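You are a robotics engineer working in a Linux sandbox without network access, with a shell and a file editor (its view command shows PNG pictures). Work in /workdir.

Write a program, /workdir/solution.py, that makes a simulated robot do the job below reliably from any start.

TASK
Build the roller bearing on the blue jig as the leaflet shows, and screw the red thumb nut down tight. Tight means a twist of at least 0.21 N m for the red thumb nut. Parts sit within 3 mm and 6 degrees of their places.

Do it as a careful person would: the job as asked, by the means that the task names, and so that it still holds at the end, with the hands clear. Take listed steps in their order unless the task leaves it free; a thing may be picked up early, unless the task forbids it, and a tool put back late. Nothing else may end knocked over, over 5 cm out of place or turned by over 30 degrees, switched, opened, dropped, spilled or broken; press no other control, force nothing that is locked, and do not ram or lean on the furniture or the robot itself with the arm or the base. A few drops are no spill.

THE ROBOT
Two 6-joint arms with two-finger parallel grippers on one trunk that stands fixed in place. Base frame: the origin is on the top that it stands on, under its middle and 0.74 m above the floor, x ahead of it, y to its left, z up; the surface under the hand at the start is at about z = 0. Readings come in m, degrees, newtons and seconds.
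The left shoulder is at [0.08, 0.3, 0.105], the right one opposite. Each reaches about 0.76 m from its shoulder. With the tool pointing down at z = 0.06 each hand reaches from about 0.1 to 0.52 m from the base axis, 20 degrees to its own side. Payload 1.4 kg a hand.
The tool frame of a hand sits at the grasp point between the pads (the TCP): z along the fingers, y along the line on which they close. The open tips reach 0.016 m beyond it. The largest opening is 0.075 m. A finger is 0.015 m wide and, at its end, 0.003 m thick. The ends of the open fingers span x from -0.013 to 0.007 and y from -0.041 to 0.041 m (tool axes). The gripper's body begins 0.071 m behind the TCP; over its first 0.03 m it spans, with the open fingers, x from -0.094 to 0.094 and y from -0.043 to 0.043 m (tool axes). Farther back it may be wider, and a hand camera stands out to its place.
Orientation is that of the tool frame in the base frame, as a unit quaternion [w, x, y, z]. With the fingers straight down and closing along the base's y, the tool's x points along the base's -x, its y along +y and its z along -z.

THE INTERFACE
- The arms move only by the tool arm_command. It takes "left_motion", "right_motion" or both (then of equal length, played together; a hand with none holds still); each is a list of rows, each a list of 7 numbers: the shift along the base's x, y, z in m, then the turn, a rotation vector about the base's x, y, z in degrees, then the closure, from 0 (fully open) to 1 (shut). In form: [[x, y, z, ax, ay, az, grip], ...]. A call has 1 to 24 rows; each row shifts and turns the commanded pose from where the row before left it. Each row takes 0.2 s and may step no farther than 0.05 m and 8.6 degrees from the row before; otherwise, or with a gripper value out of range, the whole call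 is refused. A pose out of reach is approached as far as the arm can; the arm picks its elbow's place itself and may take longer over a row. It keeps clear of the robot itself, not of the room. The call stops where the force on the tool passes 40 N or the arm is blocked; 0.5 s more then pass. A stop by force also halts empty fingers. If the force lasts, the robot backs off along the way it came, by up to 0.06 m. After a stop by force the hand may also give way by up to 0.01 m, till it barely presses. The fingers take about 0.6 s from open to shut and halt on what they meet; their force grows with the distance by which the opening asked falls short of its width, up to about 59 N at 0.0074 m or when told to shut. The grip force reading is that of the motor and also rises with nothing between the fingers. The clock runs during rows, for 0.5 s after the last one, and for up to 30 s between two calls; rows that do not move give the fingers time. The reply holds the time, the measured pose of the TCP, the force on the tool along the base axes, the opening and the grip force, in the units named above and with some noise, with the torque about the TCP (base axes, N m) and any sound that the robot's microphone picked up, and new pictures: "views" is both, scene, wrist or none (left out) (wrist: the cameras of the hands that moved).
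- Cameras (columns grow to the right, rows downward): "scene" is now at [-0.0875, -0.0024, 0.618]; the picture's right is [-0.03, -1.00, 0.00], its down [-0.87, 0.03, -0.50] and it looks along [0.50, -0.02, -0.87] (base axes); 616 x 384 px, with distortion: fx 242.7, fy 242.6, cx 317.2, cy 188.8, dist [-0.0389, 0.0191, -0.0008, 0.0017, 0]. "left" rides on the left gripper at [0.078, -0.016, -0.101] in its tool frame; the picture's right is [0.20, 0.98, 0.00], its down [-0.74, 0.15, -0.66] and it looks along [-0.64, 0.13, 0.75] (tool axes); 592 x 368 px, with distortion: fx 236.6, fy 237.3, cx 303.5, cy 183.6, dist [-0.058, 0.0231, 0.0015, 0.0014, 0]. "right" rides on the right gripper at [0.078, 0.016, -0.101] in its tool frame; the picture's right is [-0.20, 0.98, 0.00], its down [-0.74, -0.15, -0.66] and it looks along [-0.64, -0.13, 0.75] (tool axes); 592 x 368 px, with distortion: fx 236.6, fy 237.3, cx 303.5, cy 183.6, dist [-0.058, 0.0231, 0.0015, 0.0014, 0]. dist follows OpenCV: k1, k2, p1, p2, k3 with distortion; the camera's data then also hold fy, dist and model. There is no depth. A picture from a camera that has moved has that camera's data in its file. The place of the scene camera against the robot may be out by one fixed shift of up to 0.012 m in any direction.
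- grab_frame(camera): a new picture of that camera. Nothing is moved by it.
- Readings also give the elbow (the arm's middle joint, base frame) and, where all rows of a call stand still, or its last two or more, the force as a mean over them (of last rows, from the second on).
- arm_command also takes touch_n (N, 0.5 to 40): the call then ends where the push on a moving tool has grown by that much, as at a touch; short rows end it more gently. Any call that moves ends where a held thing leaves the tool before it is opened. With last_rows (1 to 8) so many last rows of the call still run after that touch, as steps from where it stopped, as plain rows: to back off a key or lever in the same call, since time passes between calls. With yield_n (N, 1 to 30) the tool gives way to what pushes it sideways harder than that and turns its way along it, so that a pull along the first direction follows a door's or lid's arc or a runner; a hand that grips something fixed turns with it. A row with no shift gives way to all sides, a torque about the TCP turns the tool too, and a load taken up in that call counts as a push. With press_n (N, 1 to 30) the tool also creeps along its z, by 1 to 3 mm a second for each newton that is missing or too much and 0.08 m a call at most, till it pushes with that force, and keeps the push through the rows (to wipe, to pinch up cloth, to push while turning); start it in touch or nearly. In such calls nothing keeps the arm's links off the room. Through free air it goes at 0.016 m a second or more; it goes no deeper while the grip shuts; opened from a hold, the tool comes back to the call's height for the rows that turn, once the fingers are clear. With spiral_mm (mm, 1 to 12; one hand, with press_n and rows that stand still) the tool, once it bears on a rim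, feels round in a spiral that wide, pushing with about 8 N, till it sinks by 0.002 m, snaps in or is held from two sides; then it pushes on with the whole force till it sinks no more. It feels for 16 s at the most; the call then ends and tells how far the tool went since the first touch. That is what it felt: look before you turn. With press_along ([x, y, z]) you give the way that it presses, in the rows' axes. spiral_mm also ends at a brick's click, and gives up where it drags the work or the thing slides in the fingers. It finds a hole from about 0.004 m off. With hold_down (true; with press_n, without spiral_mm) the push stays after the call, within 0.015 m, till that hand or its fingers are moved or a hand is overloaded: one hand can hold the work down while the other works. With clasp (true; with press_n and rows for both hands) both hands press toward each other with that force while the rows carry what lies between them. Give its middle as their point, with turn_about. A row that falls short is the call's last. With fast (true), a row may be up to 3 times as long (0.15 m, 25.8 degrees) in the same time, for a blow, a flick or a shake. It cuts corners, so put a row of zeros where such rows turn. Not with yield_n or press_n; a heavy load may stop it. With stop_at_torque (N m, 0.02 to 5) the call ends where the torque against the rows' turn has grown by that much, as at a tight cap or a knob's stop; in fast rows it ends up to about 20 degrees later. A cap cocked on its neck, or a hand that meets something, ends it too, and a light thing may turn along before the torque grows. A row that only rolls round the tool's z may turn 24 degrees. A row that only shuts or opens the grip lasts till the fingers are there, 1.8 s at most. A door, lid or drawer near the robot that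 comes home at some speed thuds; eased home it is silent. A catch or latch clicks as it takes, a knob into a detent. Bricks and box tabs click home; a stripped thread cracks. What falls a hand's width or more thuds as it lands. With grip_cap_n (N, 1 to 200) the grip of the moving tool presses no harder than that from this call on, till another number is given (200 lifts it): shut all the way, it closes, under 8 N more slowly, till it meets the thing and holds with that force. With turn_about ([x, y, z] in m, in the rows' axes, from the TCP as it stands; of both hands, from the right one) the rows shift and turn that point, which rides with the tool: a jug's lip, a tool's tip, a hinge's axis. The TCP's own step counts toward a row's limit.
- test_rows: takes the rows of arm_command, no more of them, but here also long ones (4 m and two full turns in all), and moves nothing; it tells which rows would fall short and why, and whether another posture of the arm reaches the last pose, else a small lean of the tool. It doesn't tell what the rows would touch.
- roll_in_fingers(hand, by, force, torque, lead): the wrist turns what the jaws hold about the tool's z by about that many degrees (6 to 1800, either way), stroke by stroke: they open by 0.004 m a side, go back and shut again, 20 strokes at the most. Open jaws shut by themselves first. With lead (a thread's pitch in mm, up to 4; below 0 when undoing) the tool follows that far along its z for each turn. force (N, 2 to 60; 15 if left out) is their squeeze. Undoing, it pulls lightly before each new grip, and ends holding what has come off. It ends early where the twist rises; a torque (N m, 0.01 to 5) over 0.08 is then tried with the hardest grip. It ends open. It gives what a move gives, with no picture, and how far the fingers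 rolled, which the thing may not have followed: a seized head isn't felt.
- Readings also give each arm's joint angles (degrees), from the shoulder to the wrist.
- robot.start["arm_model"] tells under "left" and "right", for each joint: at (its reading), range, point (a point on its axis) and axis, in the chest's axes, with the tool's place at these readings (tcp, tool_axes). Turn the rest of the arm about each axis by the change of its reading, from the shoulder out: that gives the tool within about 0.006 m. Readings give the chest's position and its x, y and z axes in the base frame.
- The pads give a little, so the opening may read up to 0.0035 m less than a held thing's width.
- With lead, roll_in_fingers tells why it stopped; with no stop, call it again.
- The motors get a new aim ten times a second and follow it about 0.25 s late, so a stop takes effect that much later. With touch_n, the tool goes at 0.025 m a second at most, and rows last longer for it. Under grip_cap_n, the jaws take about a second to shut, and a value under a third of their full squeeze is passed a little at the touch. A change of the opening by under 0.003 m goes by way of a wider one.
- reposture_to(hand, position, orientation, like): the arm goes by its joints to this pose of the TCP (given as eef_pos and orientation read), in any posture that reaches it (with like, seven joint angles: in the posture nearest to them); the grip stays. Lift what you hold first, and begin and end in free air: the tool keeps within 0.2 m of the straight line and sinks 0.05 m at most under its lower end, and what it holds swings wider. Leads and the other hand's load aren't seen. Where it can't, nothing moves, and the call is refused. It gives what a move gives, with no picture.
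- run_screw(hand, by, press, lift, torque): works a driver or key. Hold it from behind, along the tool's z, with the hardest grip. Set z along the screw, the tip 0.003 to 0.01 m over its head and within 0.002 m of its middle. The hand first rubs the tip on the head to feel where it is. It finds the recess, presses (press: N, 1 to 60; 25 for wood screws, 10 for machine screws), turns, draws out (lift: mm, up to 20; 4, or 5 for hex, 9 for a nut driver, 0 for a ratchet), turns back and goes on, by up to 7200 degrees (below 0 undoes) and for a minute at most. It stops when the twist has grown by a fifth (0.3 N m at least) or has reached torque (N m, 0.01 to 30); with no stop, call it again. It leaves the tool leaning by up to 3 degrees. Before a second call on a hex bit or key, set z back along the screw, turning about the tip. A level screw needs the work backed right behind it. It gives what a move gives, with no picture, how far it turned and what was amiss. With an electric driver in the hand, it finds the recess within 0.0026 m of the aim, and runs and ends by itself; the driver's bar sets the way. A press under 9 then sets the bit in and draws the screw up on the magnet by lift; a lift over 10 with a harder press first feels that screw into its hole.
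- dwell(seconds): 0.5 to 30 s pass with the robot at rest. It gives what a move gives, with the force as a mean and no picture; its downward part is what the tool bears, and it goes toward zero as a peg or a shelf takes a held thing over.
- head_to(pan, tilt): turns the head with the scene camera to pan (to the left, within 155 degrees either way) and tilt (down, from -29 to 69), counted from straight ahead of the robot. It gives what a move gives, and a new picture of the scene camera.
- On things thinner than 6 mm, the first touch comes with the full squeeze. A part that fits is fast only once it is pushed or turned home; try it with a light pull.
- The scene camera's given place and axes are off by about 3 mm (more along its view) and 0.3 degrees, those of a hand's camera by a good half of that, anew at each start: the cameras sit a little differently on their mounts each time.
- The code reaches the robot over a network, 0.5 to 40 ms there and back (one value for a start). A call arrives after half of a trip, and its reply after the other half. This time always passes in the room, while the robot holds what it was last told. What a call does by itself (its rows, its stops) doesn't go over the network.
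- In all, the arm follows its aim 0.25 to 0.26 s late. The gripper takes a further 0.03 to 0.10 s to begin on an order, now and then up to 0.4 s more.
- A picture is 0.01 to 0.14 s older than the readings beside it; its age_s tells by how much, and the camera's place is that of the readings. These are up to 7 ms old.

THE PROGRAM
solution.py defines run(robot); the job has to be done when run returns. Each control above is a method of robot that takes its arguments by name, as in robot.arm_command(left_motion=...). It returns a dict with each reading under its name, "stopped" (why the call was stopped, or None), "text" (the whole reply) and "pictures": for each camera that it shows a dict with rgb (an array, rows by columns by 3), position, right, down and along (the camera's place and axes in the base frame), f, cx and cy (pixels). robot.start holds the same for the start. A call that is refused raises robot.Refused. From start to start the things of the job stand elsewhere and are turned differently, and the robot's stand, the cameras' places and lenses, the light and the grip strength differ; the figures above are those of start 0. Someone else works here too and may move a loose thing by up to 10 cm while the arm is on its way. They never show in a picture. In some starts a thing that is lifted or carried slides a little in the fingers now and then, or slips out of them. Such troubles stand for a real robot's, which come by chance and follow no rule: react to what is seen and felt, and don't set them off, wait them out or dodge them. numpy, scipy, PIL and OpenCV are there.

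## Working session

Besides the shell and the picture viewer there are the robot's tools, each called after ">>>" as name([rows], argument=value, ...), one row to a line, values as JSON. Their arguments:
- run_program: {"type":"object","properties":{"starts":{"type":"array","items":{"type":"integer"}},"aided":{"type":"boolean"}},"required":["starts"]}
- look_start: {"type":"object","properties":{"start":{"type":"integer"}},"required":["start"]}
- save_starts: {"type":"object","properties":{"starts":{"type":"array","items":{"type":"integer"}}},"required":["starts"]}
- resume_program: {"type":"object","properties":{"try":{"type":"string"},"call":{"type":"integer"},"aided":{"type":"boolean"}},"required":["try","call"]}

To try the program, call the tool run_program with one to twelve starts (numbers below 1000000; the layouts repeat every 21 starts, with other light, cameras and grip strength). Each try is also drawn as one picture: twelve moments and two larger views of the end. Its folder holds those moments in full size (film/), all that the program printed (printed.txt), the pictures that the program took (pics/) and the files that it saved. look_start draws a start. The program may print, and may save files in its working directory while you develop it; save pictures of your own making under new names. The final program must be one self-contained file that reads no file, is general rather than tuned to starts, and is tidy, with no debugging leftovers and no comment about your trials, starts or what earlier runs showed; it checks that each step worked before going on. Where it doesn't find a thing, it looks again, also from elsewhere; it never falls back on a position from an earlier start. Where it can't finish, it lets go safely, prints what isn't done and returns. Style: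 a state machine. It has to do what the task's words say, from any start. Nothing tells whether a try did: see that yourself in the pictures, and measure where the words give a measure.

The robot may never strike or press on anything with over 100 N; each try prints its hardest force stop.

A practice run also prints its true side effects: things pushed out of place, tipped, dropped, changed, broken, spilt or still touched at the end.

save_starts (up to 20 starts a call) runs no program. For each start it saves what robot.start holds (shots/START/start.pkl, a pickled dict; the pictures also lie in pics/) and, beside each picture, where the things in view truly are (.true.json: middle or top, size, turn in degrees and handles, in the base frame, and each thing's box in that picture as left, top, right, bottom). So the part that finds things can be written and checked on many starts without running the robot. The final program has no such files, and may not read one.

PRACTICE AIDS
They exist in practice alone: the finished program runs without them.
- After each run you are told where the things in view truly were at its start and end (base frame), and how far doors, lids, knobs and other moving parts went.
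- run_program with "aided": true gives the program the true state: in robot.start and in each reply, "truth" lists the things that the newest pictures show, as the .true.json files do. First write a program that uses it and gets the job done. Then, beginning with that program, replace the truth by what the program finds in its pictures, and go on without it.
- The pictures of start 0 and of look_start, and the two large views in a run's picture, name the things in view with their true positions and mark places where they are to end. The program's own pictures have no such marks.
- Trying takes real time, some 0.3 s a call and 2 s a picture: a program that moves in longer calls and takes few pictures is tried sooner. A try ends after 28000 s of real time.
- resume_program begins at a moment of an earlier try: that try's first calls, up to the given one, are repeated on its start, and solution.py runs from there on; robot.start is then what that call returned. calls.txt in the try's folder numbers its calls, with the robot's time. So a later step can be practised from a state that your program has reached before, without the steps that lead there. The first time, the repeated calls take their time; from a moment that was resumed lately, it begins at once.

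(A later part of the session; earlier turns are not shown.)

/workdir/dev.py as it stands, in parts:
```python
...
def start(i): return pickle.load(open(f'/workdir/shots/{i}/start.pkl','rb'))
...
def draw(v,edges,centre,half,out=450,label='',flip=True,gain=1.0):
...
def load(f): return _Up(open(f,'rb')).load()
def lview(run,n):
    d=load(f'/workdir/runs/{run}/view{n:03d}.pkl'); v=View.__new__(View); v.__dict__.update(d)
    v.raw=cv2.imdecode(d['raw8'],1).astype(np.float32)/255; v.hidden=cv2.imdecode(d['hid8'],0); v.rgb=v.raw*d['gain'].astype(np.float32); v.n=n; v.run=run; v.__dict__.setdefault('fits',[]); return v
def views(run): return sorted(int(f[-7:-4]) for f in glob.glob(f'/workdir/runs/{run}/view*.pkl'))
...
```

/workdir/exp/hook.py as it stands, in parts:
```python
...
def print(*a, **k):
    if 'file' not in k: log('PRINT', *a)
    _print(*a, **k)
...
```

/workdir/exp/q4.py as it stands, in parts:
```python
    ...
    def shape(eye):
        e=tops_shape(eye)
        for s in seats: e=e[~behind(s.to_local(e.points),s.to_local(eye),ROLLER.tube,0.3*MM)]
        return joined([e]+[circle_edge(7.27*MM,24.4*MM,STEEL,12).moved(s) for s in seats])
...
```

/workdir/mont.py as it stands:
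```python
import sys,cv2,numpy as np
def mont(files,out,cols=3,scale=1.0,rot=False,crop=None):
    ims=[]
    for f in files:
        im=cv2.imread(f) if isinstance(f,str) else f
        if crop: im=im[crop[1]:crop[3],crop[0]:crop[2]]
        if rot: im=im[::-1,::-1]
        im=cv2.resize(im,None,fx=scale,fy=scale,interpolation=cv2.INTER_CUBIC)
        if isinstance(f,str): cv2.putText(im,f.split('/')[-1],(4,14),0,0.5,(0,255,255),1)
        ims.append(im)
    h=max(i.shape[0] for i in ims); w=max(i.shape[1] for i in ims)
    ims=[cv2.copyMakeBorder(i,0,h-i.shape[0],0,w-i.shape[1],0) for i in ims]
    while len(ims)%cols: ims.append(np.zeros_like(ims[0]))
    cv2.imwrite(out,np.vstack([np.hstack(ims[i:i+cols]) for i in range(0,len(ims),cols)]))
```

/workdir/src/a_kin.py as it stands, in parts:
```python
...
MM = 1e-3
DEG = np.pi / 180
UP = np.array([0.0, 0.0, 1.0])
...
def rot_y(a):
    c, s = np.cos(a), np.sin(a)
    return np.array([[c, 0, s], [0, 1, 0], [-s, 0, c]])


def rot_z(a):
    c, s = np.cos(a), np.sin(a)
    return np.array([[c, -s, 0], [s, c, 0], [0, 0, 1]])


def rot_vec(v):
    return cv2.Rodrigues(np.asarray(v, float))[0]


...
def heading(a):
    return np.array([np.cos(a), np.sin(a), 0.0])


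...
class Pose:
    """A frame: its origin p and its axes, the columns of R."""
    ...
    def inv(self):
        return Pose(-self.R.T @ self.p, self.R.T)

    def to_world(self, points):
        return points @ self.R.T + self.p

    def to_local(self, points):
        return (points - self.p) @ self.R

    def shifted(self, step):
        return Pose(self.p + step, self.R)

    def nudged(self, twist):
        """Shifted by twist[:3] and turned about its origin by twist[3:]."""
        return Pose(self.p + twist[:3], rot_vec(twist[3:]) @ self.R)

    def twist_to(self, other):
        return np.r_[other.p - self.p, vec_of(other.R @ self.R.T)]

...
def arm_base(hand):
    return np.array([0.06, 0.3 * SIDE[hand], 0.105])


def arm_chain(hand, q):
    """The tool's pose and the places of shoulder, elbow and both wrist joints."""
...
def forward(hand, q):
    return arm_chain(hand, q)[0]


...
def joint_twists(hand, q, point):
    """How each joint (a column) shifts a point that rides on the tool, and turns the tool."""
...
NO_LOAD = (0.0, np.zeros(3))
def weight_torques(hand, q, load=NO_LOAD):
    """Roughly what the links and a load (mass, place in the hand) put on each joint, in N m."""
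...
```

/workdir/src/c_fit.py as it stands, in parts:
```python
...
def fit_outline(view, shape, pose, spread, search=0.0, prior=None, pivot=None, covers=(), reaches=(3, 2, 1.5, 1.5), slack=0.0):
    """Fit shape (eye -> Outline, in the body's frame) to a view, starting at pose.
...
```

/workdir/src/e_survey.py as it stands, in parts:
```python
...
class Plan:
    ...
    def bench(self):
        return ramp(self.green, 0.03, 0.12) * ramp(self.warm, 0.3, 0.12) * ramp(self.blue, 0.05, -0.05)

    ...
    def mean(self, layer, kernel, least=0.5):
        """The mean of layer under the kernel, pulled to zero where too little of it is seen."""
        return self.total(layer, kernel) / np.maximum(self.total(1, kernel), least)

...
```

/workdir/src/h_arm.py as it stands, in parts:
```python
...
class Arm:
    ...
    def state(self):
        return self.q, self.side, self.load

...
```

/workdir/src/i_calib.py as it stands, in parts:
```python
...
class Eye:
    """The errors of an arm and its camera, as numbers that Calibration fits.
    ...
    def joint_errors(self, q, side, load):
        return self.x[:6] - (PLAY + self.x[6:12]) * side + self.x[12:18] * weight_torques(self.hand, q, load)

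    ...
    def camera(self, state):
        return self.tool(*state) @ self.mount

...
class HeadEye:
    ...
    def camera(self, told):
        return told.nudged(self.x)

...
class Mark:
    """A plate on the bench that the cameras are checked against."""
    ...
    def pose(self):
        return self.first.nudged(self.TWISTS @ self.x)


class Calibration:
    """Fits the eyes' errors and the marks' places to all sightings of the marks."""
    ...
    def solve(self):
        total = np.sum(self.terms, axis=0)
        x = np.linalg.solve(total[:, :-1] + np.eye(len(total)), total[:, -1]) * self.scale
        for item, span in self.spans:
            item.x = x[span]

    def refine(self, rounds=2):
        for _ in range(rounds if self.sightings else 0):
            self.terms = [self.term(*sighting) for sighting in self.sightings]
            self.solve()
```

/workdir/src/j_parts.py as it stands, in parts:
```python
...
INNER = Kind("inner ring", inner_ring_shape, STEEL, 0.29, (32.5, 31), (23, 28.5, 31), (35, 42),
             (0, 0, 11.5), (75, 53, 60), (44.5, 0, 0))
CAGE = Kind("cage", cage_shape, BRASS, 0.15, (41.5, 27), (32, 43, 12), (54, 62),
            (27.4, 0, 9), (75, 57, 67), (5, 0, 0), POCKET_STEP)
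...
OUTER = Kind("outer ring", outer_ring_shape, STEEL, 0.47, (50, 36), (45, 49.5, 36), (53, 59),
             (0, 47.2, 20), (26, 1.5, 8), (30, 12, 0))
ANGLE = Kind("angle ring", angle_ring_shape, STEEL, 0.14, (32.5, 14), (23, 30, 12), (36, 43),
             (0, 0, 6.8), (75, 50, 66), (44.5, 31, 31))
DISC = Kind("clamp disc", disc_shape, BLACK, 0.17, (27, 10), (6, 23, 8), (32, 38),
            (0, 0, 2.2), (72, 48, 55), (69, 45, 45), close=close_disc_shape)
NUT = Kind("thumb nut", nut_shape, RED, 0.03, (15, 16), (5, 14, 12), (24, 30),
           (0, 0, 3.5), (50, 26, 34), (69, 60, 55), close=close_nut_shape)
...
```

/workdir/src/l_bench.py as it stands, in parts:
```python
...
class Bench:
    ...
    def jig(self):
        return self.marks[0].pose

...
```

```bash
cd /workdir; awk '/^\[ *(2[0-9]|3[0-9]|4[0-9]) /' runs/030_start107/trace.txt | cut -c1-230 | head -130
```

```text
[ 20   79.7]     arm_command right 3 p [160.1  87.8  25.8] w 74.8 F [0.6, 1.2, 0.1] T -0.03 1.1s
[ 21   80.8]     arm_command right 3 p [160.   87.6  25.9] w 74.8 F [-1.0, -0.8, -0.9] T -0.02 1.6s
[ 22   82.0]     arm_command right 3 p [160.4  88.   25.7] w 74.8 F [0.0, 1.3, 1.3] T 0.01 1.3s
[ 23   83.1]     arm_command right 3 p [160.4  87.8  25.8] w 74.8 F [-0.3, -1.1, -0.6] T 0.02 1.1s
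[ 24   84.3]     arm_command right 3 p [160.4  87.7  26. ] w 74.8 F [-0.5, -0.4, -0.6] T -0.01 1.2s
[ 25   85.4]     arm_command right 3 p [160.2  87.4  26.1] w 74.8 F [-0.8, -2.3, -1.5] T 0.02 1.1s
[ 26   86.5]     arm_command right 3 p [160.7  87.6  26.8] w 74.8 F [-1.1, -1.4, -0.3] T 0.0 1.6s
[ 26   86.5]       trim miss [0.15 0.21 0.1 ]
[ 27   88.0]     arm_command right 1 p [162.   89.4  29.3] w 57.0 F [-0.4, -0.8, 0.2] T 0.0 3.0s
[ 27   88.0]       look bias [ 0.  0. -0.] [ 0.  0. -0.]
[ 27   88.0]       fit grasp inner_ring_shape sup 0.14 n 12 d [-0.1  0.3 -0. ] [-0.02 -0.01  0.  ]
[ 27   88.0]       held [ 2.2   0.02 30.34] [ -0.38  -0.04 -57.29] vs plan [2.01 0.   2.34]
[ 27   88.0] == carry 0
[ 28   92.2]     arm_command right 17 p [ 327.6 -185.7  125.5] w 57.0 F [0.4, -0.1, -2.7] T -0.02 6.2s
[ 28   92.2]       miss [-0.35  0.92 -0.68  0.51 -0.48  0.01] mm [ 2.16 -2.48 -1.5 ]
[ 28   92.2]       fit sight tray_shape sup 0.62 n 40 d [-0.37 -0.69  1.06] [ 0.15  0.08 -0.19]
[ 28   92.2]       fit sight jig_shape sup 0.98 n 84 d [-0.96  3.98  0.5 ] [ 0.53 -0.36  0.37]
[ 28   92.2]       look bias [ 0.67 -1.86 -0.21] [-0.21 -0.02 -0.26]
[ 28   92.2]       fit measure_held inner_ring_shape sup 0.10 n 9 d [ 0.16 -0.37 -0.08] [-0.06  0.12  0.  ]
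[ 28   92.2]       fit measure_held inner_ring_shape sup 0.12 n 11 d [-0.42 -0.75  0.14] [-1.59  2.8  -0.04]
[ 28   92.2]       fit measure_held inner_ring_shape sup 0.05 n 5 d [1.25 1.06 1.27] [ 0.42 -0.74  0.01]
[ 28   92.2]       fit measure_held inner_ring_shape sup 0.08 n 8 d [ 0.85  0.94 -0.42] [ 0.6  -1.09  0.02]
[ 28   92.2] PRINT Setback: the inner ring has shifted in the fingers
[ 28   92.2] == recover 0
[ 28   92.2] == set_down 0
[ 29   96.0]     arm_command right 14 p [142.6  67.   87.9] w 57.0 F [0.3, -2.3, -3.0] T 0.0 5.9s
[ 29   96.0]       miss [ 0.34  0.4  -0.21  0.67  0.64 -0.14] mm [-4.35 -1.08 -1.05]
[ 29   96.0]       look bias [-0. -0.  0.] [ 0. -0. -0.]
[ 30  100.4]     arm_command right 10 p [148.1  62.7  28.9] w 57.0 F [0.0, 1.2, -0.3] T -0.01 4.9s
[ 30  100.4]       miss [ 0.    0.09 -0.51  0.82  0.    0.01] mm [-0.26 -0.98  1.96]
[ 31  102.6]     arm_command right 7 p [148.2  63.1  77.5] w 69.3 F [0.4, 0.7, 0.0] T -0.04 3.1s
[ 31  102.6]       miss [ 0.03  0.64  0.22 -0.3   0.02 -0.06] mm [-0.19  0.08 -4.99]
[ 31  102.6] == choose 0
[ 31  102.6]    move ('right', 'inner ring', array([149.92,  73.73,   0.  ]), 'pitch 0', 'cost 0.00', 'q', array([ 75.63,  36.15, -23.98,  79.95,   1.17,   2.63]), 'direct', True) cpu 0.3
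[ 31  102.6] == approach 0
[ 32  104.2]     arm_command right 4 p [148.9  64.4  83.6] w 75.2 F [0.4, 1.2, 0.9] T 0.01 2.9s
[ 32  104.2]       miss [-0.03  0.57 -0.07  0.04 -0.04 -0.03] mm [ 0.32 -0.15 -3.26]
[ 32  104.2]       look bias [ 0. -0.  0.] [ 0. -0. -0.]
[ 32  104.2] == grasp 0
[ 33  108.1]     arm_command right 9 p [148.   63.1  28.2] w 75.2 F [0.3, -1.3, -1.1] T -0.01 3.3s
[ 33  108.1]       miss [-0.06  0.42 -0.91  0.68 -0.05 -0.05] mm [0.81 0.99 1.13]
[ 33  108.1]       swung [0.14 0.18 0.19] part-goal [0.8  0.83 0.78] q [ 75.53  38.33 -13.91  68.97   1.17   2.78]
[ 34  109.3]     arm_command right 3 p [147.8  62.8  28.4] w 75.2 F [0.1, -3.2, -1.0] T -0.01 1.7s
[ 35  110.4]     arm_command right 3 p [148.   62.4  26.8] w 75.2 F [-0.2, -1.5, 0.5] T -0.02 1.1s
[ 36  111.6]     arm_command right 3 p [147.6  62.4  27. ] w 75.2 F [0.4, -0.6, 0.4] T 0.01 1.0s
[ 37  112.7]     arm_command right 3 p [147.5  62.4  27. ] w 75.2 F [-1.0, 0.0, 0.2] T 0.02 1.1s
[ 38  113.8]     arm_command right 3 p [147.7  62.6  27. ] w 75.2 F [-0.6, 0.3, 0.7] T 0.02 1.2s
[ 39  115.0]     arm_command right 3 p [147.8  62.5  27.1] w 75.2 F [0.2, 0.8, -0.8] T -0.02 1.8s
[ 40  116.1]     arm_command right 3 p [148.   62.3  27.2] w 75.2 F [-0.2, -0.1, -0.6] T -0.01 1.1s
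[ 41  117.3]     arm_command right 3 p [148.3  62.5  27.1] w 75.2 F [0.6, 0.6, -0.2] T -0.02 1.3s
[ 41  117.3]       trim miss [ 0.17 -0.15 -0.19]
[ 42  118.1]     arm_command right 1 p [147.2  64.4  29.1] w 57.0 F [-0.9, -0.1, 0.4] T 0.0 STOP stopped in row 1 (right hand): the force on the tool passed its limit at 40 N (the readings are from after the stop); the commanded p
[ 42  118.1] PRINT Setback: the right arm stopped: stopped in row 1 (right hand): the force on the tool passed its limit at 40 N (the readings are from after the stop); the commanded pose is now the measured one
[ 42  118.1] == recover 0
[ 43  118.9]     reposture_to right 0 p [147.   64.9  29. ] w 57.0 F [-0.8, 0.0, 0.4] T -0.02 1.4s
[ 44  121.6]     arm_command right 10 p [147.8  63.4 106.9] w 75.2 F [0.6, 1.1, 0.5] T -0.02 4.9s
[ 44  121.6]       miss [-0.    0.16  0.42 -0.15  0.02 -0.02] mm [-0.26 -0.91 -2.58]
[ 44  121.6]       look bias [ 0. -0.  0.] [ 0. -0.  0.]
[ 44  121.6] == choose 0
[ 44  121.6]    move ('right', 'inner ring', array([149.07,  77.25,   0.  ]), 'pitch 0', 'cost 0.00', 'q', array([ 75.85,  37.04, -25.43,  80.51,   1.17,   2.85]), 'direct', True) cpu 0.3
[ 44  121.6] == approach 0
[ 45  125.8]     arm_command right 4 p [148.4  67.6  82.9] w 75.2 F [-0.3, -1.1, -0.5] T -0.02 3.9s
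[ 45  125.8]       miss [-0.25  0.24  0.4  -0.36  0.17 -0.23] mm [ 1.25 -0.52 -3.2 ]
[ 45  125.8]       look bias [ 0. -0.  0.] [-0.  0. -0.]
[ 45  125.8] == grasp 0
[ 46  129.8]     arm_command right 9 p [146.6  63.6  28.3] w 75.2 F [0.6, -2.3, 0.5] T 0.01 3.1s
[ 46  129.8]       miss [ 0.   -0.32  0.22 -0.02  0.    0.  ] mm [-0.14 -0.54  1.23]
[ 46  129.8]       swung [ 0.13 -0.19  0.02] part-goal [-0.1  -0.63  0.94] q [ 75.78  38.03 -13.51  68.56   1.12   2.81]
[ 46  129.8]       trim miss [-0.13  0.19 -0.02]
[ 47  131.2]     arm_command right 1 p [146.5  64.   28.3] w 56.9 F [1.3, 1.9, 1.1] T 0.03 4.1s
[ 47  131.2]       look bias [ 0. -0.  0.] [-0. -0.  0.]
[ 47  131.2]       fit grasp inner_ring_shape sup 0.14 n 12 d [-0.59 -1.14 -0.05] [ 0.   -0.01 -0.  ]
[ 47  131.2]       held [-0.12  0.02 28.82] [ -0.21  -0.04 -57.3 ] vs plan [-0.22 -0.    0.82]
[ 47  131.2] == carry 0
[ 48  135.2]     arm_command right 16 p [ 321.2 -184.   119.2] w 56.9 F [-0.3, 0.4, -3.6] T -0.02 7.6s
[ 48  135.2]       miss [ 0.2   0.23  1.24 -0.72 -0.42  0.67] mm [-2.06 -0.59 -6.06]
[ 48  135.2]       fit sight tray_shape sup 0.69 n 52 d [  5.21  -6.19 -10.56] [ 3.08 -1.69  1.62]
[ 48  135.2]       fit sight jig_shape sup 1.00 n 86 d [-1.33  1.98  0.04] [ 0.7  -0.75  0.22]
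[ 48  135.2]       look bias [ 0.72 -1.06 -0.15] [-0.11 -0.04 -0.17]
[ 48  135.2]       fit measure_held inner_ring_shape sup 0.20 n 17 d [1.45 0.99 0.22] [ 1.45 -2.66  0.03]
[ 48  135.2]       fit measure_held inner_ring_shape sup 0.12 n 11 d [ 0.02 -0.08 -0.34] [-0.44  0.79 -0.01]
[ 48  135.2]       fit measure_held inner_ring_shape sup 0.17 n 16 d [0.12 0.25 0.41] [-1.    1.79 -0.03]
[ 48  135.2]       fit measure_held inner_ring_shape sup 0.13 n 12 d [0.48 0.23 0.78] [ 0.26 -0.45  0.01]
[ 48  135.2] PRINT Setback: the inner ring has shifted in the fingers
[ 48  135.2] == recover 0
[ 48  135.2] == set_down 0
[ 49  138.9]     arm_command right 14 p [142.   65.7  88.5] w 56.9 F [-0.7, -2.9, -3.2] T 0.01 6.7s
[ 49  138.9]       miss [ 0.37  0.09 -0.15  0.65  0.45 -0.07] mm [-4.1  -1.24  0.62]
[ 49  138.9]       look bias [ 0. -0.  0.] [0. 0. 0.]
```

```bash
cd /workdir; cat exp/r2.py | head -40; cat > exp/z1.py <<'EOF'
from dev import *
NAMES={'inner ring':INNER,'outer ring':OUTER,'angle ring':ANGLE,'cage':CAGE,'clamp disc':DISC,'thumb nut':NUT}
def jobat(run,n):
    fs=sorted(glob.glob(f'/workdir/runs/{run}/job*.pkl')); f=[f for f in fs if int(f[-7:-4])<=n]
    return load(f[-1] if f else fs[0])[0]
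for run in sys.argv[1:]:
    print(run)
    for n in views(run):
        v=lview(run,n)
        if v.phase not in('approach','set_down','survey','search'): continue
        job=jobat(run,n); out=[]
        for p in job.bench.loose:
            if p.kind.radius<0.02: continue
            c=v.pose.to_local(p.pose.p)
            if c[2]<0.05 or np.linalg.norm(c)>0.33: continue
            sp=np.array([10*MM,10*MM,10*MM,0.01,0.01,0.1 if p.kind.turn else 1e-4])
            f=max((fit_outline(v,p.kind.shape,p.pose.shifted(UP*z*MM),sp,8*MM,reaches=(3,2.5,2,1.5),slack=0.0) for z in (-4,0,4)),key=lambda f:f.count)
            if f.count>30 and f.support>0.6:
                cov=np.linalg.inv(f.information+np.diag(1/sp**2))
                out.append(f'{p.kind.name[:3]} d{np.linalg.norm(c)*1e3:.0f} s{f.support:.2f} z {f.pose.p[2]*1e3:+.1f}±{np.sqrt(cov[2,2])*1e3:.1f}')
        if out: print(n,v.phase[:4],v.hand[0],'q',(v.state[0][:3]/DEG).round(),*out,sep=' | ')
EOF
python3 -c "import sys; sys.argv=['','030_start107','030_start108']; exec(open('exp/z1.py').read())" | cut -c1-200
```

```text
from dev import *
import os
def jobat(run,n):
    ns=[int(f[-7:-4]) for f in glob.glob(f'/workdir/runs/{run}/job*.pkl')]; k=max(x for x in ns if x<=n)
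    job=load(f'/workdir/runs/{run}/job{k:03d}.pkl')[0]; job.bench.__dict__.setdefault('last_loss',job.bench.jig.p); return job
def rollers(v): return [(np.array(t['centre'])*1e3).round().astype(int).tolist()+[t['tilt']] for t in v.truth or [] if 'roller' in t['name'] and 'jig' not in t['name'] and 'tray' not in t['name'] and not(abs(t['centre'][2]-0.030)<0.002)]
def test(run,ns,clear=False):
    for n in ns:
        v=lview(run,n); job=jobat(run,n); b=job.bench
        if clear: b.loose=[p for p in b.loose if p.kind not in ROLLERS]
        t=time.process_time(); b.refresh(v,b.jig.p,0.2)
        print(n,v.phase,[(p.kind.name[:4],(p.pose.p*1e3).round().astype(int).tolist(),round(p.merit,2)) for p in b.loose if p.kind in ROLLERS],'| true',rollers(v),'%.1f'%(time.process_time()-t))
    return job
030_start107
12 | surv | r | q | [50.  5. 15.] | cag d182 s0.91 z +1.4±0.2
13 | surv | r | q | [ 25. -26.  40.] | cag d254 s0.96 z +0.9±0.7 | ang d314 s1.00 z +0.8±0.7
14 | surv | r | q | [46. 16.  3.] | cag d211 s0.90 z +1.1±0.2 | ang d239 s1.00 z +1.9±0.4
16 | appr | r | q | [ 78.  48. -43.] | cag d299 s0.95 z +3.4±0.4 | inn d232 s0.80 z +6.7±0.4
17 | appr | r | q | [ 75.  45. -38.] | inn d201 s0.73 z +7.5±0.3
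29 | set_ | r | q | [ 76.  37. -26.] | cag d206 s0.94 z +0.5±0.5
32 | appr | r | q | [ 75.  37. -24.] | inn d199 s0.80 z +5.5±0.2 | cag d199 s0.96 z +0.4±0.4
45 | appr | r | q | [ 76.  37. -25.] | cag d199 s0.96 z -0.8±0.6 | inn d199 s0.73 z +6.6±0.3
49 | set_ | r | q | [ 76.  36. -25.] | cag d205 s0.93 z +0.7±0.5
52 | appr | r | q | [ 76.  37. -25.] | cag d203 s0.95 z -0.1±0.5 | inn d203 s0.75 z +5.5±0.3
56 | set_ | r | q | [ 76.  37. -25.] | cag d205 s0.94 z +1.0±0.5
59 | appr | r | q | [ 76.  37. -25.] | cag d201 s0.94 z -0.3±0.7 | inn d199 s0.74 z +6.1±0.3
73 | appr | r | q | [66. 20.  2.] | cag d191 s0.91 z +5.2±0.3 | ang d312 s1.00 z +4.7±0.4
104 | appr | r | q | [-43.  46. -40.] | cla d311 s1.00 z +1.0±0.5
133 | appr | r | q | [-32.  46. -40.] | cla d215 s1.00 z +1.2±0.3
144 | appr | r | q | [ -1.  46. -38.] | cla d246 s1.00 z +1.0±0.4
161 | appr | r | q | [ 27.  46. -39.] | ang d252 s1.00 z +1.5±0.5
203 | appr | r | q | [ 33.  46. -40.] | ang d245 s1.00 z +1.0±0.4
273 | set_ | r | q | [-42.   2.  23.] | cla d249 s0.85 z +2.7±1.2
276 | appr | r | q | [-43.  32. -16.] | cla d256 s1.00 z -0.5±0.3
291 | appr | r | q | [ 47.  45. -38.] | ang d281 s1.00 z +2.1±1.2 | out d206 s0.98 z +2.2±0.2
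294 | appr | r | q | [ 46.  45. -39.] | ang d278 s1.00 z +2.5±1.2 | out d204 s0.96 z +2.2±0.2
301 | set_ | r | q | [ 45.  28. -11.] | ang d253 s1.00 z +2.2±0.9
304 | appr | r | q | [ 45.  28. -13.] | ang d253 s1.00 z +2.1±0.5 | out d211 s0.92 z +1.7±0.2
308 | set_ | r | q | [ 45.  28. -13.] | ang d256 s1.00 z +2.0±0.7
311 | appr | r | q | [ 45.  28. -13.] | ang d253 s0.98 z +3.8±1.2 | out d211 s0.91 z +2.3±0.2
316 | set_ | r | q | [ 45.  28. -12.] | ang d256 s1.00 z +2.7±0.8
319 | appr | r | q | [ 45.  29. -14.] | ang d249 s1.00 z +2.7±0.8 | out d208 s0.85 z +2.7±0.2
342 | appr | r | q | [ 38.  46. -39.] | ang d193 s0.97 z +2.6±0.3
361 | appr | r | q | [-21.  48. -41.] | cla d185 s0.98 z -2.9±0.3
030_start108
12 | surv | l | q | [-47.   4.  12.] | cla d279 s1.00 z +1.4±0.6 | cag d241 s0.98 z +3.1±0.7
13 | surv | l | q | [-39. -21.  42.] | cla d235 s1.00 z -0.4±0.5 | cag d233 s0.95 z -0.4±0.3
14 | surv | l | q | [-20.  18.  -0.] | cla d193 s1.00 z -1.6±0.3 | inn d299 s0.93 z +1.6±0.6 | cag d275 s0.91 z -1.9±0.4
16 | appr | l | q | [-29.  49. -44.] | inn d197 s0.84 z +2.1±0.2
28 | appr | l | q | [-21.  -2.  28.] | out d257 s0.64 z +1.0±0.3 | cla d274 s1.00 z +0.6±1.3 | cag d192 s0.88 z +0.5±0.3
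51 | appr | l | q | [-53.   7.  15.] | cla d303 s1.00 z -0.4±0.7
66 | appr | l | q | [-19.  11.  12.] | out d266 s0.68 z -0.0±0.7 | cla d243 s1.00 z -0.3±0.4
227 | appr | r | q | [ 77.  37. -20.] | ang d314 s0.85 z +4.6±0.4 | out d327 s0.65 z +3.0±0.2
231 | set_ | r | q | [ 68.  33. -13.] | cla d264 s1.00 z -0.3±0.4
279 | appr | l | q | [-26.   3.  20.] | out d271 s0.79 z -1.4±1.0 | cla d267 s1.00 z +1.6±1.6
326 | sear | l | q | [-44.   7.  13.] | cla d297 s1.00 z -0.5±0.6
328 | sear | l | q | [-45.   7.  13.] | cla d297 s1.00 z -0.3±0.6
332 | sear | l | q | [-31. -16.  34.] | out d248 s0.93 z +2.0±1.6 | cla d298 s1.00 z -0.7±0.6
334 | sear | l | q | [-31.  -1.  14.] | cla d237 s1.00 z -0.3±0.8
336 | sear | l | q | [-7. 14. -2.] | cla d244 s0.98 z +0.5±0.4
337 | sear | l | q | [ 6.  9. 11.] | out d205 s1.00 z +0.0±0.2
338 | sear | l | q | [ -8. -20.  37.] | ang d295 s1.00 z +2.5±0.7 | out d312 s0.96 z +1.9±0.4 | cla d297 s1.00 z +0.5±1.2
365 | sear | l | q | [-13.  21. -14.] | cla d246 s0.97 z +0.3±0.4
366 | sear | l | q | [27. 17. -6.] | out d245 s0.97 z +3.7±1.5
367 | sear | l | q | [20. 25. -9.] | out d217 s0.97 z -0.1±0.2
368 | sear | l | q | [ 45. -10.  30.] | ang d214 s0.97 z +3.2±0.3 | out d300 s1.00 z +0.3±2.8
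369 | sear | l | q | [ 62. -24.  40.] | ang d210 s1.00 z +2.0±0.4
370 | sear | l | q | [86.  6. 15.] | ang d269 s1.00 z +4.8±0.8
```

```bash
cd /workdir; cat > exp/z2.py <<'EOF'
exec(open('exp/r2.py').read())
ims=[]
for run,n in (('030_start107',32),('030_start107',73),('030_start107',47)):
    v=lview(run,n); job=jobat(run,n)
    print(n,[(t['name'],t['centre'],t.get('tilt')) for t in v.truth if 'inner' in t['name'] or 'cage' in t['name'] or 'jig' in t['name']], job.bench.jig.p, v.pose.p)
    parts=[p for p in job.bench.loose if p.kind in (INNER,CAGE)]
    for p in parts:
        sp=np.array([10*MM,10*MM,10*MM,0.01,0.01,0.1 if p.kind.turn else 1e-4])
        fs=[fit_outline(v,p.kind.shape,p.pose.shifted(UP*z*MM),sp,8*MM,reaches=(3,2.5,2,1.5),slack=0.0) for z in (-4,0,4,8)]
        print('  ',p.kind.name,[(round(f.support,2),f.count,(f.pose.p*1e3).round(1)) for f in fs])
        f=max(fs,key=lambda f:f.count)
        if f.edges is not None: ims.append(draw(v,[f.edges],f.pose.p+UP*0.015,0.06,450,f'{n} {p.kind.name} z{f.pose.p[2]*1e3:.1f}'))
mont(ims,3)
EOF
cat mont.py; python3 -c "exec(open('exp/z2.py').read())"
```

```text
import sys,cv2,numpy as np
def mont(files,out,cols=3,scale=1.0,rot=False,crop=None):
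    ims=[]
    for f in files:
        im=cv2.imread(f) if isinstance(f,str) else f
        if crop: im=im[crop[1]:crop[3],crop[0]:crop[2]]
        if rot: im=im[::-1,::-1]
        im=cv2.resize(im,None,fx=scale,fy=scale,interpolation=cv2.INTER_CUBIC)
        if isinstance(f,str): cv2.putText(im,f.split('/')[-1],(4,14),0,0.5,(0,255,255),1)
        ims.append(im)
    h=max(i.shape[0] for i in ims); w=max(i.shape[1] for i in ims)
    ims=[cv2.copyMakeBorder(i,0,h-i.shape[0],0,w-i.shape[1],0) for i in ims]
    while len(ims)%cols: ims.append(np.zeros_like(ims[0]))
    cv2.imwrite(out,np.vstack([np.hstack(ims[i:i+cols]) for i in range(0,len(ims),cols)]))
32 [('ribbed inner ring', [0.141, 0.073, 0.016], 0), ('brass cage', [0.172, -0.04, 0.013], 0)] [ 0.3319 -0.1789  0.    ] [0.1146 0.0025 0.1826]
   inner ring [(0.8, 86, array([149.4,  75. ,   5.5])), (0.77, 83, array([149.4,  75.1,   5.5])), (0.8, 86, array([149.4,  75. ,   5.5])), (0.78, 84, array([149.5,  75. ,   5.6]))]
   cage [(0.96, 86, array([183.2, -37.9,   0.4])), (0.95, 86, array([183.3, -37.8,   0.3])), (0.96, 86, array([183.2, -37.8,   0.4])), (0.95, 86, array([183.2, -37.8,   0.3]))]
73 [('ribbed inner ring', [0.32, -0.18, 0.028], 0), ('brass cage', [0.172, -0.04, 0.013], 0)] [ 0.33   -0.1787  0.    ] [ 0.1459 -0.0829  0.1824]
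   cage [(0.91, 253, array([179.7, -39.4,   5.2])), (0.92, 253, array([179.7, -39.5,   5.2])), (0.92, 253, array([179.7, -39.4,   5.2])), (0.92, 253, array([179.7, -39.4,   5.3]))]
47 [('ribbed inner ring', [0.141, 0.075, 0.016], 0), ('brass cage', [0.172, -0.04, 0.013], 0)] [ 0.3319 -0.1789  0.    ] [0.1132 0.0031 0.1278]
   cage [(0.86, 77, array([183. , -37.6,   1. ])), (0.86, 77, array([182.9, -37.6,   1.1])), (0.86, 77, array([183. , -37.6,   1.1])), (0.81, 74, array([183. , -37.6,   1.1]))]Traceback (most recent call last):
  File "<string>", line 1, in <module>
    exec(open('exp/z2.py').read())
    ~~~~^^^^^^^^^^^^^^^^^^^^^^^^^^
  File "<string>", line 13, in <module>
  File "/workdir/mont.py", line 14, in mont
    cv2.imwrite(out,np.vstack([np.hstack(ims[i:i+cols]) for i in range(0,len(ims),cols)]))
    ~~~~~~~~~~~^^^^^^^^^^^^^^^^^^^^^^^^^^^^^^^^^^^^^^^^^^^^^^^^^^^^^^^^^^^^^^^^^^^^^^^^^^^
cv2.error: OpenCV(4.12.0) :-1: error: (-5:Bad argument) in function 'imwrite'
> Overload resolution failed:
>  - Expected 'filename' to be a str or path-like object
>  - Expected 'filename' to be a str or path-like object
```

```bash
cd /workdir; sed -i "s/^mont(ims,3)/mont(ims,'v\/a.png',2)/" exp/z2.py; python3 -c "exec(open('exp/z2.py').read())" >/dev/null
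```

```text
(no output)
```

View /workdir/v/a.png

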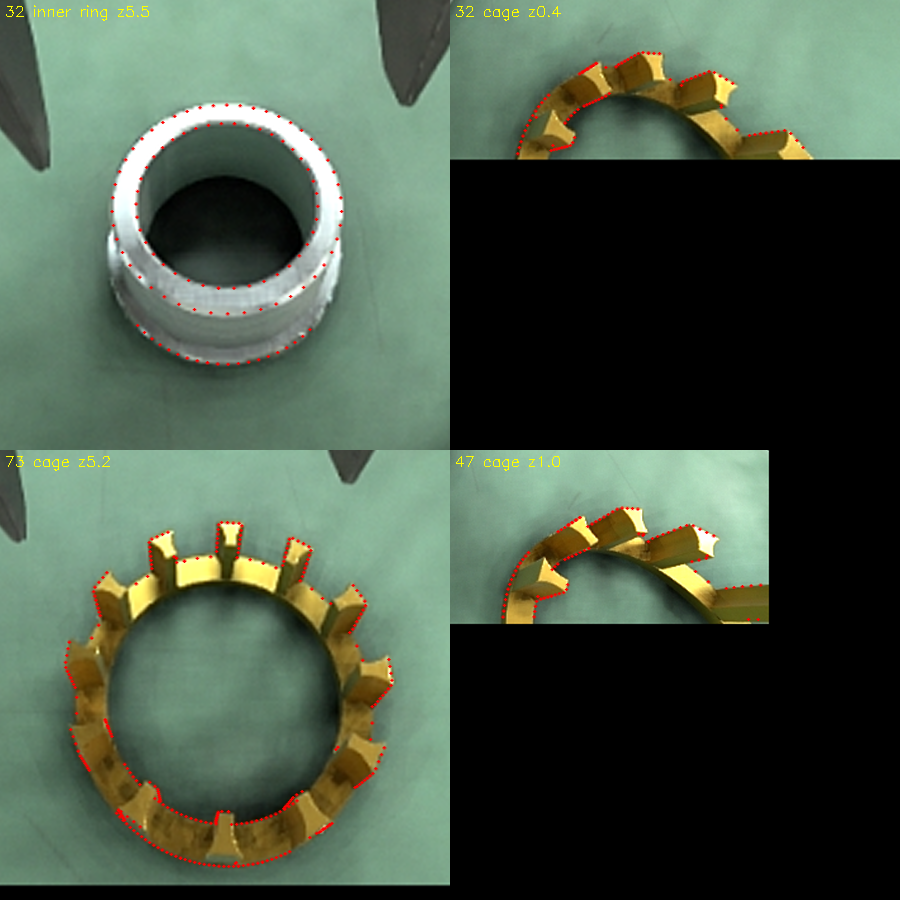

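```bash
cd /workdir; cat > exp/z3.py <<'EOF'
exec(open('exp/r2.py').read())
for i in (0,1,2,3,4,23): s=start(i); print(i,s['chest position'],s['chest axes'])
class Eye2(Eye):
    DOUBT=np.r_[Eye.DOUBT,[TILT*DEG]*2]
    @property
    def mount(self): return Pose(self.x[21:24], rot_vec(self.x[24:27])) @ self.first_mount
    @property
    def foot(self):
        b=Pose(arm_base(self.hand)); return b.nudged(np.r_[self.x[18:21],self.x[27:29],0])@b.inv()
    def tool(self,q,side=0,load=NO_LOAD): return self.foot@forward(self.hand,q+self.joint_errors(q,side,load))
    def slopes(self,state,point):
        a,b=Eye.slopes(self,state,point)
        return np.hstack([a,np.vstack([np.cross(np.eye(3),point-arm_base(self.hand)).T,np.eye(3)])[:,:2]]),b
def recal(job,upto=None):
    c=job.bench.calibration; eyes={}
    for h in job.hands: e=Eye2(h.name,h.eye.first_mount); e.x[:27]=h.eye.x; eyes[h.eye]=e
    c2=Calibration(list(eyes.values())+[job.bench.head]+job.bench.marks)
    c2.sightings=[(eyes.get(s[0],s[0]),)+s[1:] for s in c.sightings][:upto]; c2.terms=[None]*len(c2.sightings); c2.refine(4)
    cov=np.linalg.inv(np.sum(c2.terms,0)[:,:-1]+np.eye(len(c2.scale))); sd=np.sqrt(np.diag(cov))*c2.scale
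    for e,sp in c2.spans[:2]:
        if any(s[0] is e for s in c2.sightings): print('   ',e.hand,'n',sum(s[0] is e for s in c2.sightings),'tilt',e.x[27:]/DEG,'+-',sd[sp][27:]/DEG,'foot',e.x[18:21]*1e3,'zero',(e.x[:6]/DEG).round(1))
for run in ('030_start107','030_start108','027_start105','027_start109'):
    print(run)
    recal(jobat(run,17)); recal(jobat(run,999))
EOF
python3 -c "TILT=1.0; exec(open('exp/z3.py').read())"
```

```text
0 [0.0001, -0.0002, 0.1052] [[1.0, 0.0, 0.0], [0.0, 1.0, 0.0], [0.0, 0.0, 1.0]]
1 [-0.0, -0.0, 0.105] [[1.0, 0.0, 0.0], [0.0, 1.0, 0.0], [0.0, 0.0, 1.0]]
2 [0.0001, -0.0, 0.105] [[1.0, 0.0, 0.0], [0.0, 1.0, 0.0], [0.0, 0.0, 1.0]]
3 [-0.0001, 0.0001, 0.1051] [[1.0, 0.0, 0.0], [0.0, 1.0, 0.0], [0.0, 0.0, 1.0]]
4 [-0.0, 0.0, 0.1051] [[1.0, 0.0, 0.0], [0.0, 1.0, 0.0], [0.0, 0.0, 1.0]]
23 [0.0, 0.0001, 0.1051] [[1.0, 0.0, 0.0], [0.0, 1.0, 0.0], [0.0, 0.0, 1.0]]
030_start107
    right n 8 tilt [ 0.4299 -1.1494] +- [0.0907 0.185 ] foot [-0.3663 -0.108  -0.0539] zero [ 1.   0.9  0.2 -2.7 -1.2 -1. ]
    right n 142 tilt [ 0.325  -0.9934] +- [0.0208 0.0343] foot [-0.355  -0.0737  0.7217] zero [ 0.8  0.3  0.3 -2.8 -1.3 -1.2]
030_start108
    left n 9 tilt [ 0.3999 -0.54  ] +- [0.2016 0.207 ] foot [0.1538 0.1095 0.7482] zero [-0.9  0.6 -1.1  0.1  2.   0.2]
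    left n 130 tilt [-0.0602 -0.6698] +- [0.0369 0.0368] foot [ 0.134  -1.4763  0.6261] zero [-0.8  0.3  0.6  0.1  2.2  0.2]
    right n 37 tilt [-0.1493 -0.5011] +- [0.0632 0.0651] foot [0.0475 1.5691 0.0942] zero [ 0.2  0.1 -0.4  0.5 -0.7 -1.5]
027_start105
    left n 13 tilt [ 0.1005 -0.932 ] +- [0.2228 0.1835] foot [-0.1942  0.0302  0.7796] zero [-0.2  0.4 -0.5 -1.7  0.1  1.9]
    left n 80 tilt [ 0.4419 -0.856 ] +- [0.0517 0.0488] foot [-0.7861 -0.0217  1.5153] zero [-0.5 -0.1  0.5 -1.8 -0.   1.8]
    right n 108 tilt [-0.262  -0.5951] +- [0.0526 0.0351] foot [ 0.8344 -0.003  -1.6149] zero [-0.5 -0.5  0.2  0.2  0.3  1.5]
027_start109
    left n 8 tilt [-0.0708 -0.6105] +- [0.143  0.1332] foot [0.3436 0.0844 0.266 ] zero [ 0.1  1.1 -0.5  1.  -0.7  0.3]
    left n 125 tilt [ 0.0957 -0.3156] +- [0.0292 0.0366] foot [ 0.4102  2.4719 -1.9418] zero [ 0.2 -0.4  0.1  1.3 -0.6  0.3]
    right n 18 tilt [-0.1988 -0.4771] +- [0.1245 0.0865] foot [-0.0316 -2.6503 -2.2819] zero [-0.3 -0.1  0.5  1.5  1.   4.5]
```

```bash
cd /workdir; cat > exp/z4.py <<'EOF'
exec(open('exp/r2.py').read())
RUNS=('030_start107','030_start108','027_start105','027_start109','028_start109','029_start105')
out={}
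for run in RUNS:
    rows=[]
    for n in views(run):
        v=lview(run,n)
        if v.phase not in('approach','set_down','survey','search'): continue
        job=jobat(run,n)
        if not job.bench: continue
        for p in job.bench.loose:
            if p.kind.radius<0.02: continue
            c=v.pose.to_local(p.pose.p)
            if c[2]<0.05 or np.linalg.norm(c)>0.30: continue
            sp=np.array([10*MM,10*MM,10*MM,0.02,0.02,0.1 if p.kind.turn else 1e-4])
            f=max((fit_outline(v,p.kind.shape,p.pose.shifted(UP*z*MM),sp,8*MM,reaches=(3,2.5,2,1.5),slack=0.0) for z in (-4,0,4)),key=lambda f:f.count)
            full=len(p.kind.shape(f.pose.to_local(v.pose.p)))
            if f.count>0.7*full:
                tr=[t for t in v.truth or [] if np.hypot(*(np.array(t['centre'][:2])-f.pose.p[:2]))<0.025 and p.kind.name.split()[0] in t['name']]
                rows.append((n,v.hand,v.state,p.kind.name,v.pose.inv()@f.pose,f.information,v.pose,tr[0]['centre'] if tr else None))
    out[run]=[(n,h,s,k,(l.p,l.R),i,(c.p,c.R),t) for n,h,s,k,l,i,c,t in rows]; print(run,len(rows))
pickle.dump(out,open('exp/zparts.pkl','wb'))
EOF
python3 -c "exec(open('exp/z4.py').read())"
cat > exp/z5.py <<'EOF'
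exec(open('exp/z3.py').read().split('def recal')[0].replace("for i in (0,1,2,3,4,23)","for i in ()"))
parts=pickle.load(open('exp/zparts.pkl','rb'))
def recal(job,cls):
    c=job.bench.calibration; eyes={}
    for h in job.hands: e=cls(h.name,h.eye.first_mount); e.x[:27]=h.eye.x; eyes[h.eye]=e
    c2=Calibration(list(eyes.values())+[job.bench.head]+job.bench.marks)
    c2.sightings=[(eyes.get(s[0],s[0]),)+s[1:] for s in c.sightings]; c2.terms=[None]*len(c2.sightings); c2.refine(3)
    return {e.hand:e for e in eyes.values()}
for run,rows in list(parts.items())[:4]:
    print(run); last=None; Z=[]
    for n,h,s,k,l,i,c,t in rows:
        if n<16: continue
        if n!=last: job=jobat(run,n); e1=recal(job,Eye); e2=recal(jobat(run,n),Eye2); e3=recal(jobat(run,999),Eye2); last=n
        if h not in [x.name for x in job.calibrated]: continue
        z=[(e[h].camera(s)@Pose(*l)).p[2]*1e3 for e in (e1,e2,e3)]; Z.append(z)
        print(n,h[0],(s[0][:3]/DEG).round(),k[:3],np.round(z,1),end=' | ')
    print('\n rms',np.sqrt(np.mean(np.square(Z),0)))
EOF
python3 -c "TILT=1.0; exec(open('exp/z5.py').read())"
```

```text
Traceback (most recent call last):
  File "<string>", line 1, in <module>
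    exec(open('exp/z4.py').read())
    ~~~~^^^^^^^^^^^^^^^^^^^^^^^^^^
  File "<string>", line 9, in <module>
  File "<string>", line 4, in jobat
ValueError: max() iterable argument is empty
Traceback (most recent call last):
  File "<string>", line 1, in <module>
    TILT=1.0; exec(open('exp/z5.py').read())
              ~~~~^^^^^^^^^^^^^^^^^^^^^^^^^^
  File "<string>", line 2, in <module>
FileNotFoundError: [Errno 2] No such file or directory: 'exp/zparts.pkl'
```

```bash
cd /workdir; sed -i "s/^RUNS=.*/RUNS=('030_start107','030_start108','027_start105','027_start109')/" exp/z4.py; sed -i 's/k=max(x for x in ns if x<=n)/k=max([x for x in ns if x<=n] or [min(ns)])/' exp/r2.py;  python3 -c "exec(open('exp/z4.py').read())"; python3 -c "TILT=1.0; exec(open('exp/z5.py').read())"
```

```text
030_start107 20
030_start108 18
027_start105 7
027_start109 5
030_start107
17 r [ 75.  45. -38.] inn [7.5 2.7 2.6] | 32 r [ 75.  37. -24.] inn [5.5 0.9 2.1] | 45 r [ 76.  37. -25.] inn [6.4 2.1 2.9] | 52 r [ 76.  37. -25.] inn [5.2 0.8 2.1] | 59 r [ 76.  37. -25.] inn [5.9 0.9 2.7] | 73 r [66. 20.  2.] cag [3.2 1.3 1.5] | 133 r [-32.  46. -40.] cla [1.2 0.5 0.7] | 144 r [ -1.  46. -38.] cla [ 0.5 -0.4 -0.3] | 161 r [ 27.  46. -39.] ang [1.4 1.5 1.6] | 276 r [-43.  32. -16.] cla [0.5 0.9 0.7] | 291 r [ 47.  45. -38.] out [2.3 1.6 2. ] | 294 r [ 46.  45. -39.] out [2.4 1.7 2.2] | 304 r [ 45.  28. -13.] out [1.4 0.4 0.5] | 308 r [ 45.  28. -13.] ang [0.9 1.1 1.1] | 311 r [ 45.  28. -13.] out [1.7 0.7 0.9] | 316 r [ 45.  28. -12.] ang [2.3 2.4 2.3] | 319 r [ 45.  29. -14.] out [1.9 0.9 1. ] | 342 r [ 38.  46. -39.] ang [2.5 2.4 2.4] | 361 r [-21.  48. -41.] cla [1.1 0.1 0. ] | 
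 rms [3.5357 1.4246 1.7786]
030_start108
16 l [-29.  49. -44.] inn [0.5 2.1 1. ] | 28 l [-21.  -2.  28.] cag [ 0.4  0.6 -0. ] | 231 r [ 68.  33. -13.] cla [0.9 0.8 0.3] | 326 l [-44.   7.  13.] cla [-0.5 -0.4 -0.4] | 328 l [-45.   7.  13.] cla [-0.5 -0.5 -0.5] | 332 l [-31. -16.  34.] cla [-0.2 -0.6 -0.6] | 336 l [-7. 14. -2.] cla [-1.7 -0.8 -0.8] | 337 l [ 6.  9. 11.] out [ 0. -0. -0.] | 338 l [ -8. -20.  37.] ang [3.2 2.8 2.8] | 365 l [-13.  21. -14.] cla [0.2 1.  1. ] | 367 l [20. 25. -9.] out [-0.2  0.2  0.2] | 368 l [ 45. -10.  30.] ang [3.3 2.7 2.7] | 369 l [ 62. -24.  40.] ang [2.  1.7 1.7] | 
 rms [1.5245 1.4099 1.2867]
027_start105
31 l [ 4. 12. 12.] cag [-1.2  0.8  1.7] | 105 l [-39.  47. -41.] cla [-1.5  0.3  0.3] | 
 rms [1.3772 0.6067 1.2511]
027_start109
29 l [-29.  51. -47.] cag [0.4 0.6 0.8] | 
 rms [0.4462 0.5526 0.774 ]
```

```bash
cd /workdir; cat > exp/z6.py <<'EOF'
exec(open('exp/r2.py').read())
def frames(hand,q):
    R0=np.eye(3); R1=rot_z(q[0]); tool,(sh,el,wr,sw)=arm_chain(hand,q)
    R2=R1@rot_y(q[1]); R3=R2@rot_y(q[2]); R4=R3@rot_y(q[3]); R5=R4@rot_z(q[4])
    return [(arm_base(hand),R0),(sh,R1),(el,R2),(wr,R3),(sw,R4),(sw,R5)],tool
def extra(eye,state,point):
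    q,side,load=state; fr,tool=frames(eye.hand,q+eye.joint_errors(*state)); cols={}
    for j,(o,R) in enumerate(fr):
        for a in range(3):
            cols[f't{j}{"xyz"[a]}']=np.r_[R[:,a],0,0,0]; cols[f'r{j}{"xyz"[a]}']=np.r_[np.cross(R[:,a],point-o),R[:,a]]
    J=joint_twists(eye.hand,q,point)
    for j in range(6):
        cols[f's{j}']=J[:,j]*q[j]; cols[f'sin{j}']=J[:,j]*np.sin(q[j]); cols[f'cos{j}']=J[:,j]*(np.cos(q[j])-1)
    tq=weight_torques(eye.hand,q,load)[1]; ax=heading(q[0]+np.pi/2); o=arm_base(eye.hand)
    for a in range(2): cols[f'flex{"xy"[a]}']=np.r_[np.cross(np.eye(3)[a],point-o),np.eye(3)[a]]*tq*ax[a]
    return cols
DATA=[]
for run in ('030_start107','030_start108','027_start105','027_start109'):
    job=jobat(run,999); c=job.bench.calibration; c.refine(2); span=dict(c.spans); x=np.concatenate([i.x for i,_ in c.spans]); rows=[]
    for eye,state,mark,seen,doubt in c.sightings:
        camera=eye.camera(state); miss=(camera@seen).twist_to(mark.pose); slope=np.zeros((6,len(c.scale))); pt=camera.to_world(seen.p)
        slope[:,span[eye]],scatter=eye.slopes(state,pt); slope[:,span[mark]]=-Mark.TWISTS
        turn=np.kron(np.eye(2),camera.R); W=np.linalg.inv(turn@doubt@turn.T+scatter@scatter.T); W/=np.sqrt(1+miss@W@miss/25); L=np.linalg.cholesky(W).T
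        rows.append((L@slope*c.scale,L@(miss+slope@x),getattr(eye,'hand',None),{k:L@v for k,v in extra(eye,state,pt).items()} if isinstance(eye,Eye) else None))
    DATA.append(rows)
def evidence(keys,show=False):
    tot=[]
    for rows in DATA:
        A=np.vstack([np.hstack([r[0]]+[np.array([(r[3][k]*s if r[2]==h else np.zeros(6)) for k,s in keys]).reshape(-1,6).T for h in ('left','right')]) for r in rows]); b=np.concatenate([r[1] for r in rows])
        H=A.T@A+np.eye(A.shape[1]); x=np.linalg.solve(H,A.T@b); tot.append(-0.5*(((A@x-b)**2).sum()+x@x+np.linalg.slogdet(H)[1]))
        if show:
            n=len(keys); sd=np.sqrt(np.diag(np.linalg.inv(H)))[-2*n:]
            for hi in (0,1):
                if sd[hi*n:hi*n+n].min()<0.99: print('   ','lr'[hi],' '.join(f'{k}={v*s/(MM if k[0]=="t" else DEG):+.2f}({e*s/(MM if k[0]=="t" else DEG):.2f})' for (k,s),v,e in zip(keys,x[-2*n:][hi*n:],sd[hi*n:])),'chi2/n %.2f'%(((A@x-b)**2).mean()))
    return np.array(tot)
allk=[(k,1.5*MM if k[0]=='t' else 0.1*DEG if k.startswith('flex') else 0.6*DEG) for k in [r for r in DATA[0] if r[3]][0][3]]
chosen=[]; base=evidence([])
for it in range(7):
    sc=sorted([((e:=evidence(chosen+[k])-base).sum(),k,e) for k in allk if k not in chosen],key=lambda t:-t[0])
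    print([(k[0],round(s)) for s,k,e in sc[:7]],sc[0][2].round()); chosen.append(sc[0][1]); base=evidence(chosen)
evidence(chosen,True)
EOF
python3 -c "exec(open('exp/z6.py').read())"
```

```text
[('r0y', 989), ('flexx', 644), ('flexy', 633), ('r0x', 374), ('r1x', 110), ('t1y', 84), ('t2y', 84)] [237. 226. 450.  77.]
[('r0x', 121), ('flexx', 47), ('flexy', 47), ('cos0', 26), ('r2x', 24), ('t1y', 12), ('t2y', 12)] [86. -1. 35.  2.]
[('cos0', 25), ('r2x', 23), ('t1y', 14), ('t2y', 14), ('t3y', 14), ('t4y', 14), ('t5y', 14)] [17.  6.  1.  0.]
[('r2x', 23), ('t1y', 15), ('t2y', 15), ('t3y', 15), ('t4y', 15), ('t5y', 15), ('r5y', 11)] [20. -3. -5. 11.]
[('r5y', 8), ('r4y', 7), ('t4z', 5), ('t5z', 5), ('t3z', 5), ('sin4', 5), ('s4', 4)] [-1. -1. -1. 12.]
[('t5x', 5), ('sin4', 5), ('s4', 4), ('sin1', 4), ('cos4', 2), ('s1', 1), ('t0y', 1)] [-0.  1.  3.  1.]
[('sin1', 7), ('s1', 3), ('t4x', 2), ('sin4', 2), ('s4', 2), ('cos4', 1), ('t0y', 1)] [ 3.  2. -0.  2.]
    r r0y=-0.93(0.04) r0x=+0.31(0.02) cos0=-0.43(0.07) r2x=+0.17(0.02) r5y=-0.05(0.16) t5x=-1.05(0.63) sin1=-0.60(0.21) chi2/n 1.55
    l r0y=-0.63(0.04) r0x=-0.04(0.04) cos0=+0.12(0.04) r2x=-0.04(0.03) r5y=-0.28(0.17) t5x=-1.63(0.67) sin1=-0.74(0.29) chi2/n 1.05
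    r r0y=-0.48(0.07) r0x=-0.14(0.07) cos0=-0.36(0.08) r2x=+0.01(0.04) r5y=+0.13(0.18) t5x=-0.59(0.60) sin1=+0.15(0.39) chi2/n 1.05
    l r0y=-0.83(0.05) r0x=+0.42(0.06) cos0=+0.18(0.06) r2x=-0.02(0.03) r5y=+0.08(0.18) t5x=-1.27(0.66) sin1=-0.40(0.33) chi2/n 1.06
    r r0y=-0.55(0.04) r0x=-0.31(0.06) cos0=-0.07(0.06) r2x=+0.02(0.03) r5y=-0.22(0.12) t5x=-1.31(0.48) sin1=-0.04(0.35) chi2/n 1.06
    l r0y=-0.26(0.04) r0x=+0.14(0.03) cos0=+0.03(0.05) r2x=+0.14(0.03) r5y=-0.83(0.15) t5x=-0.84(0.75) sin1=-0.64(0.29) chi2/n 1.36
    r r0y=-0.46(0.09) r0x=-0.18(0.13) cos0=-0.30(0.11) r2x=+0.06(0.05) r5y=+0.14(0.21) t5x=+1.82(0.83) sin1=+0.53(0.43) chi2/n 1.36
```

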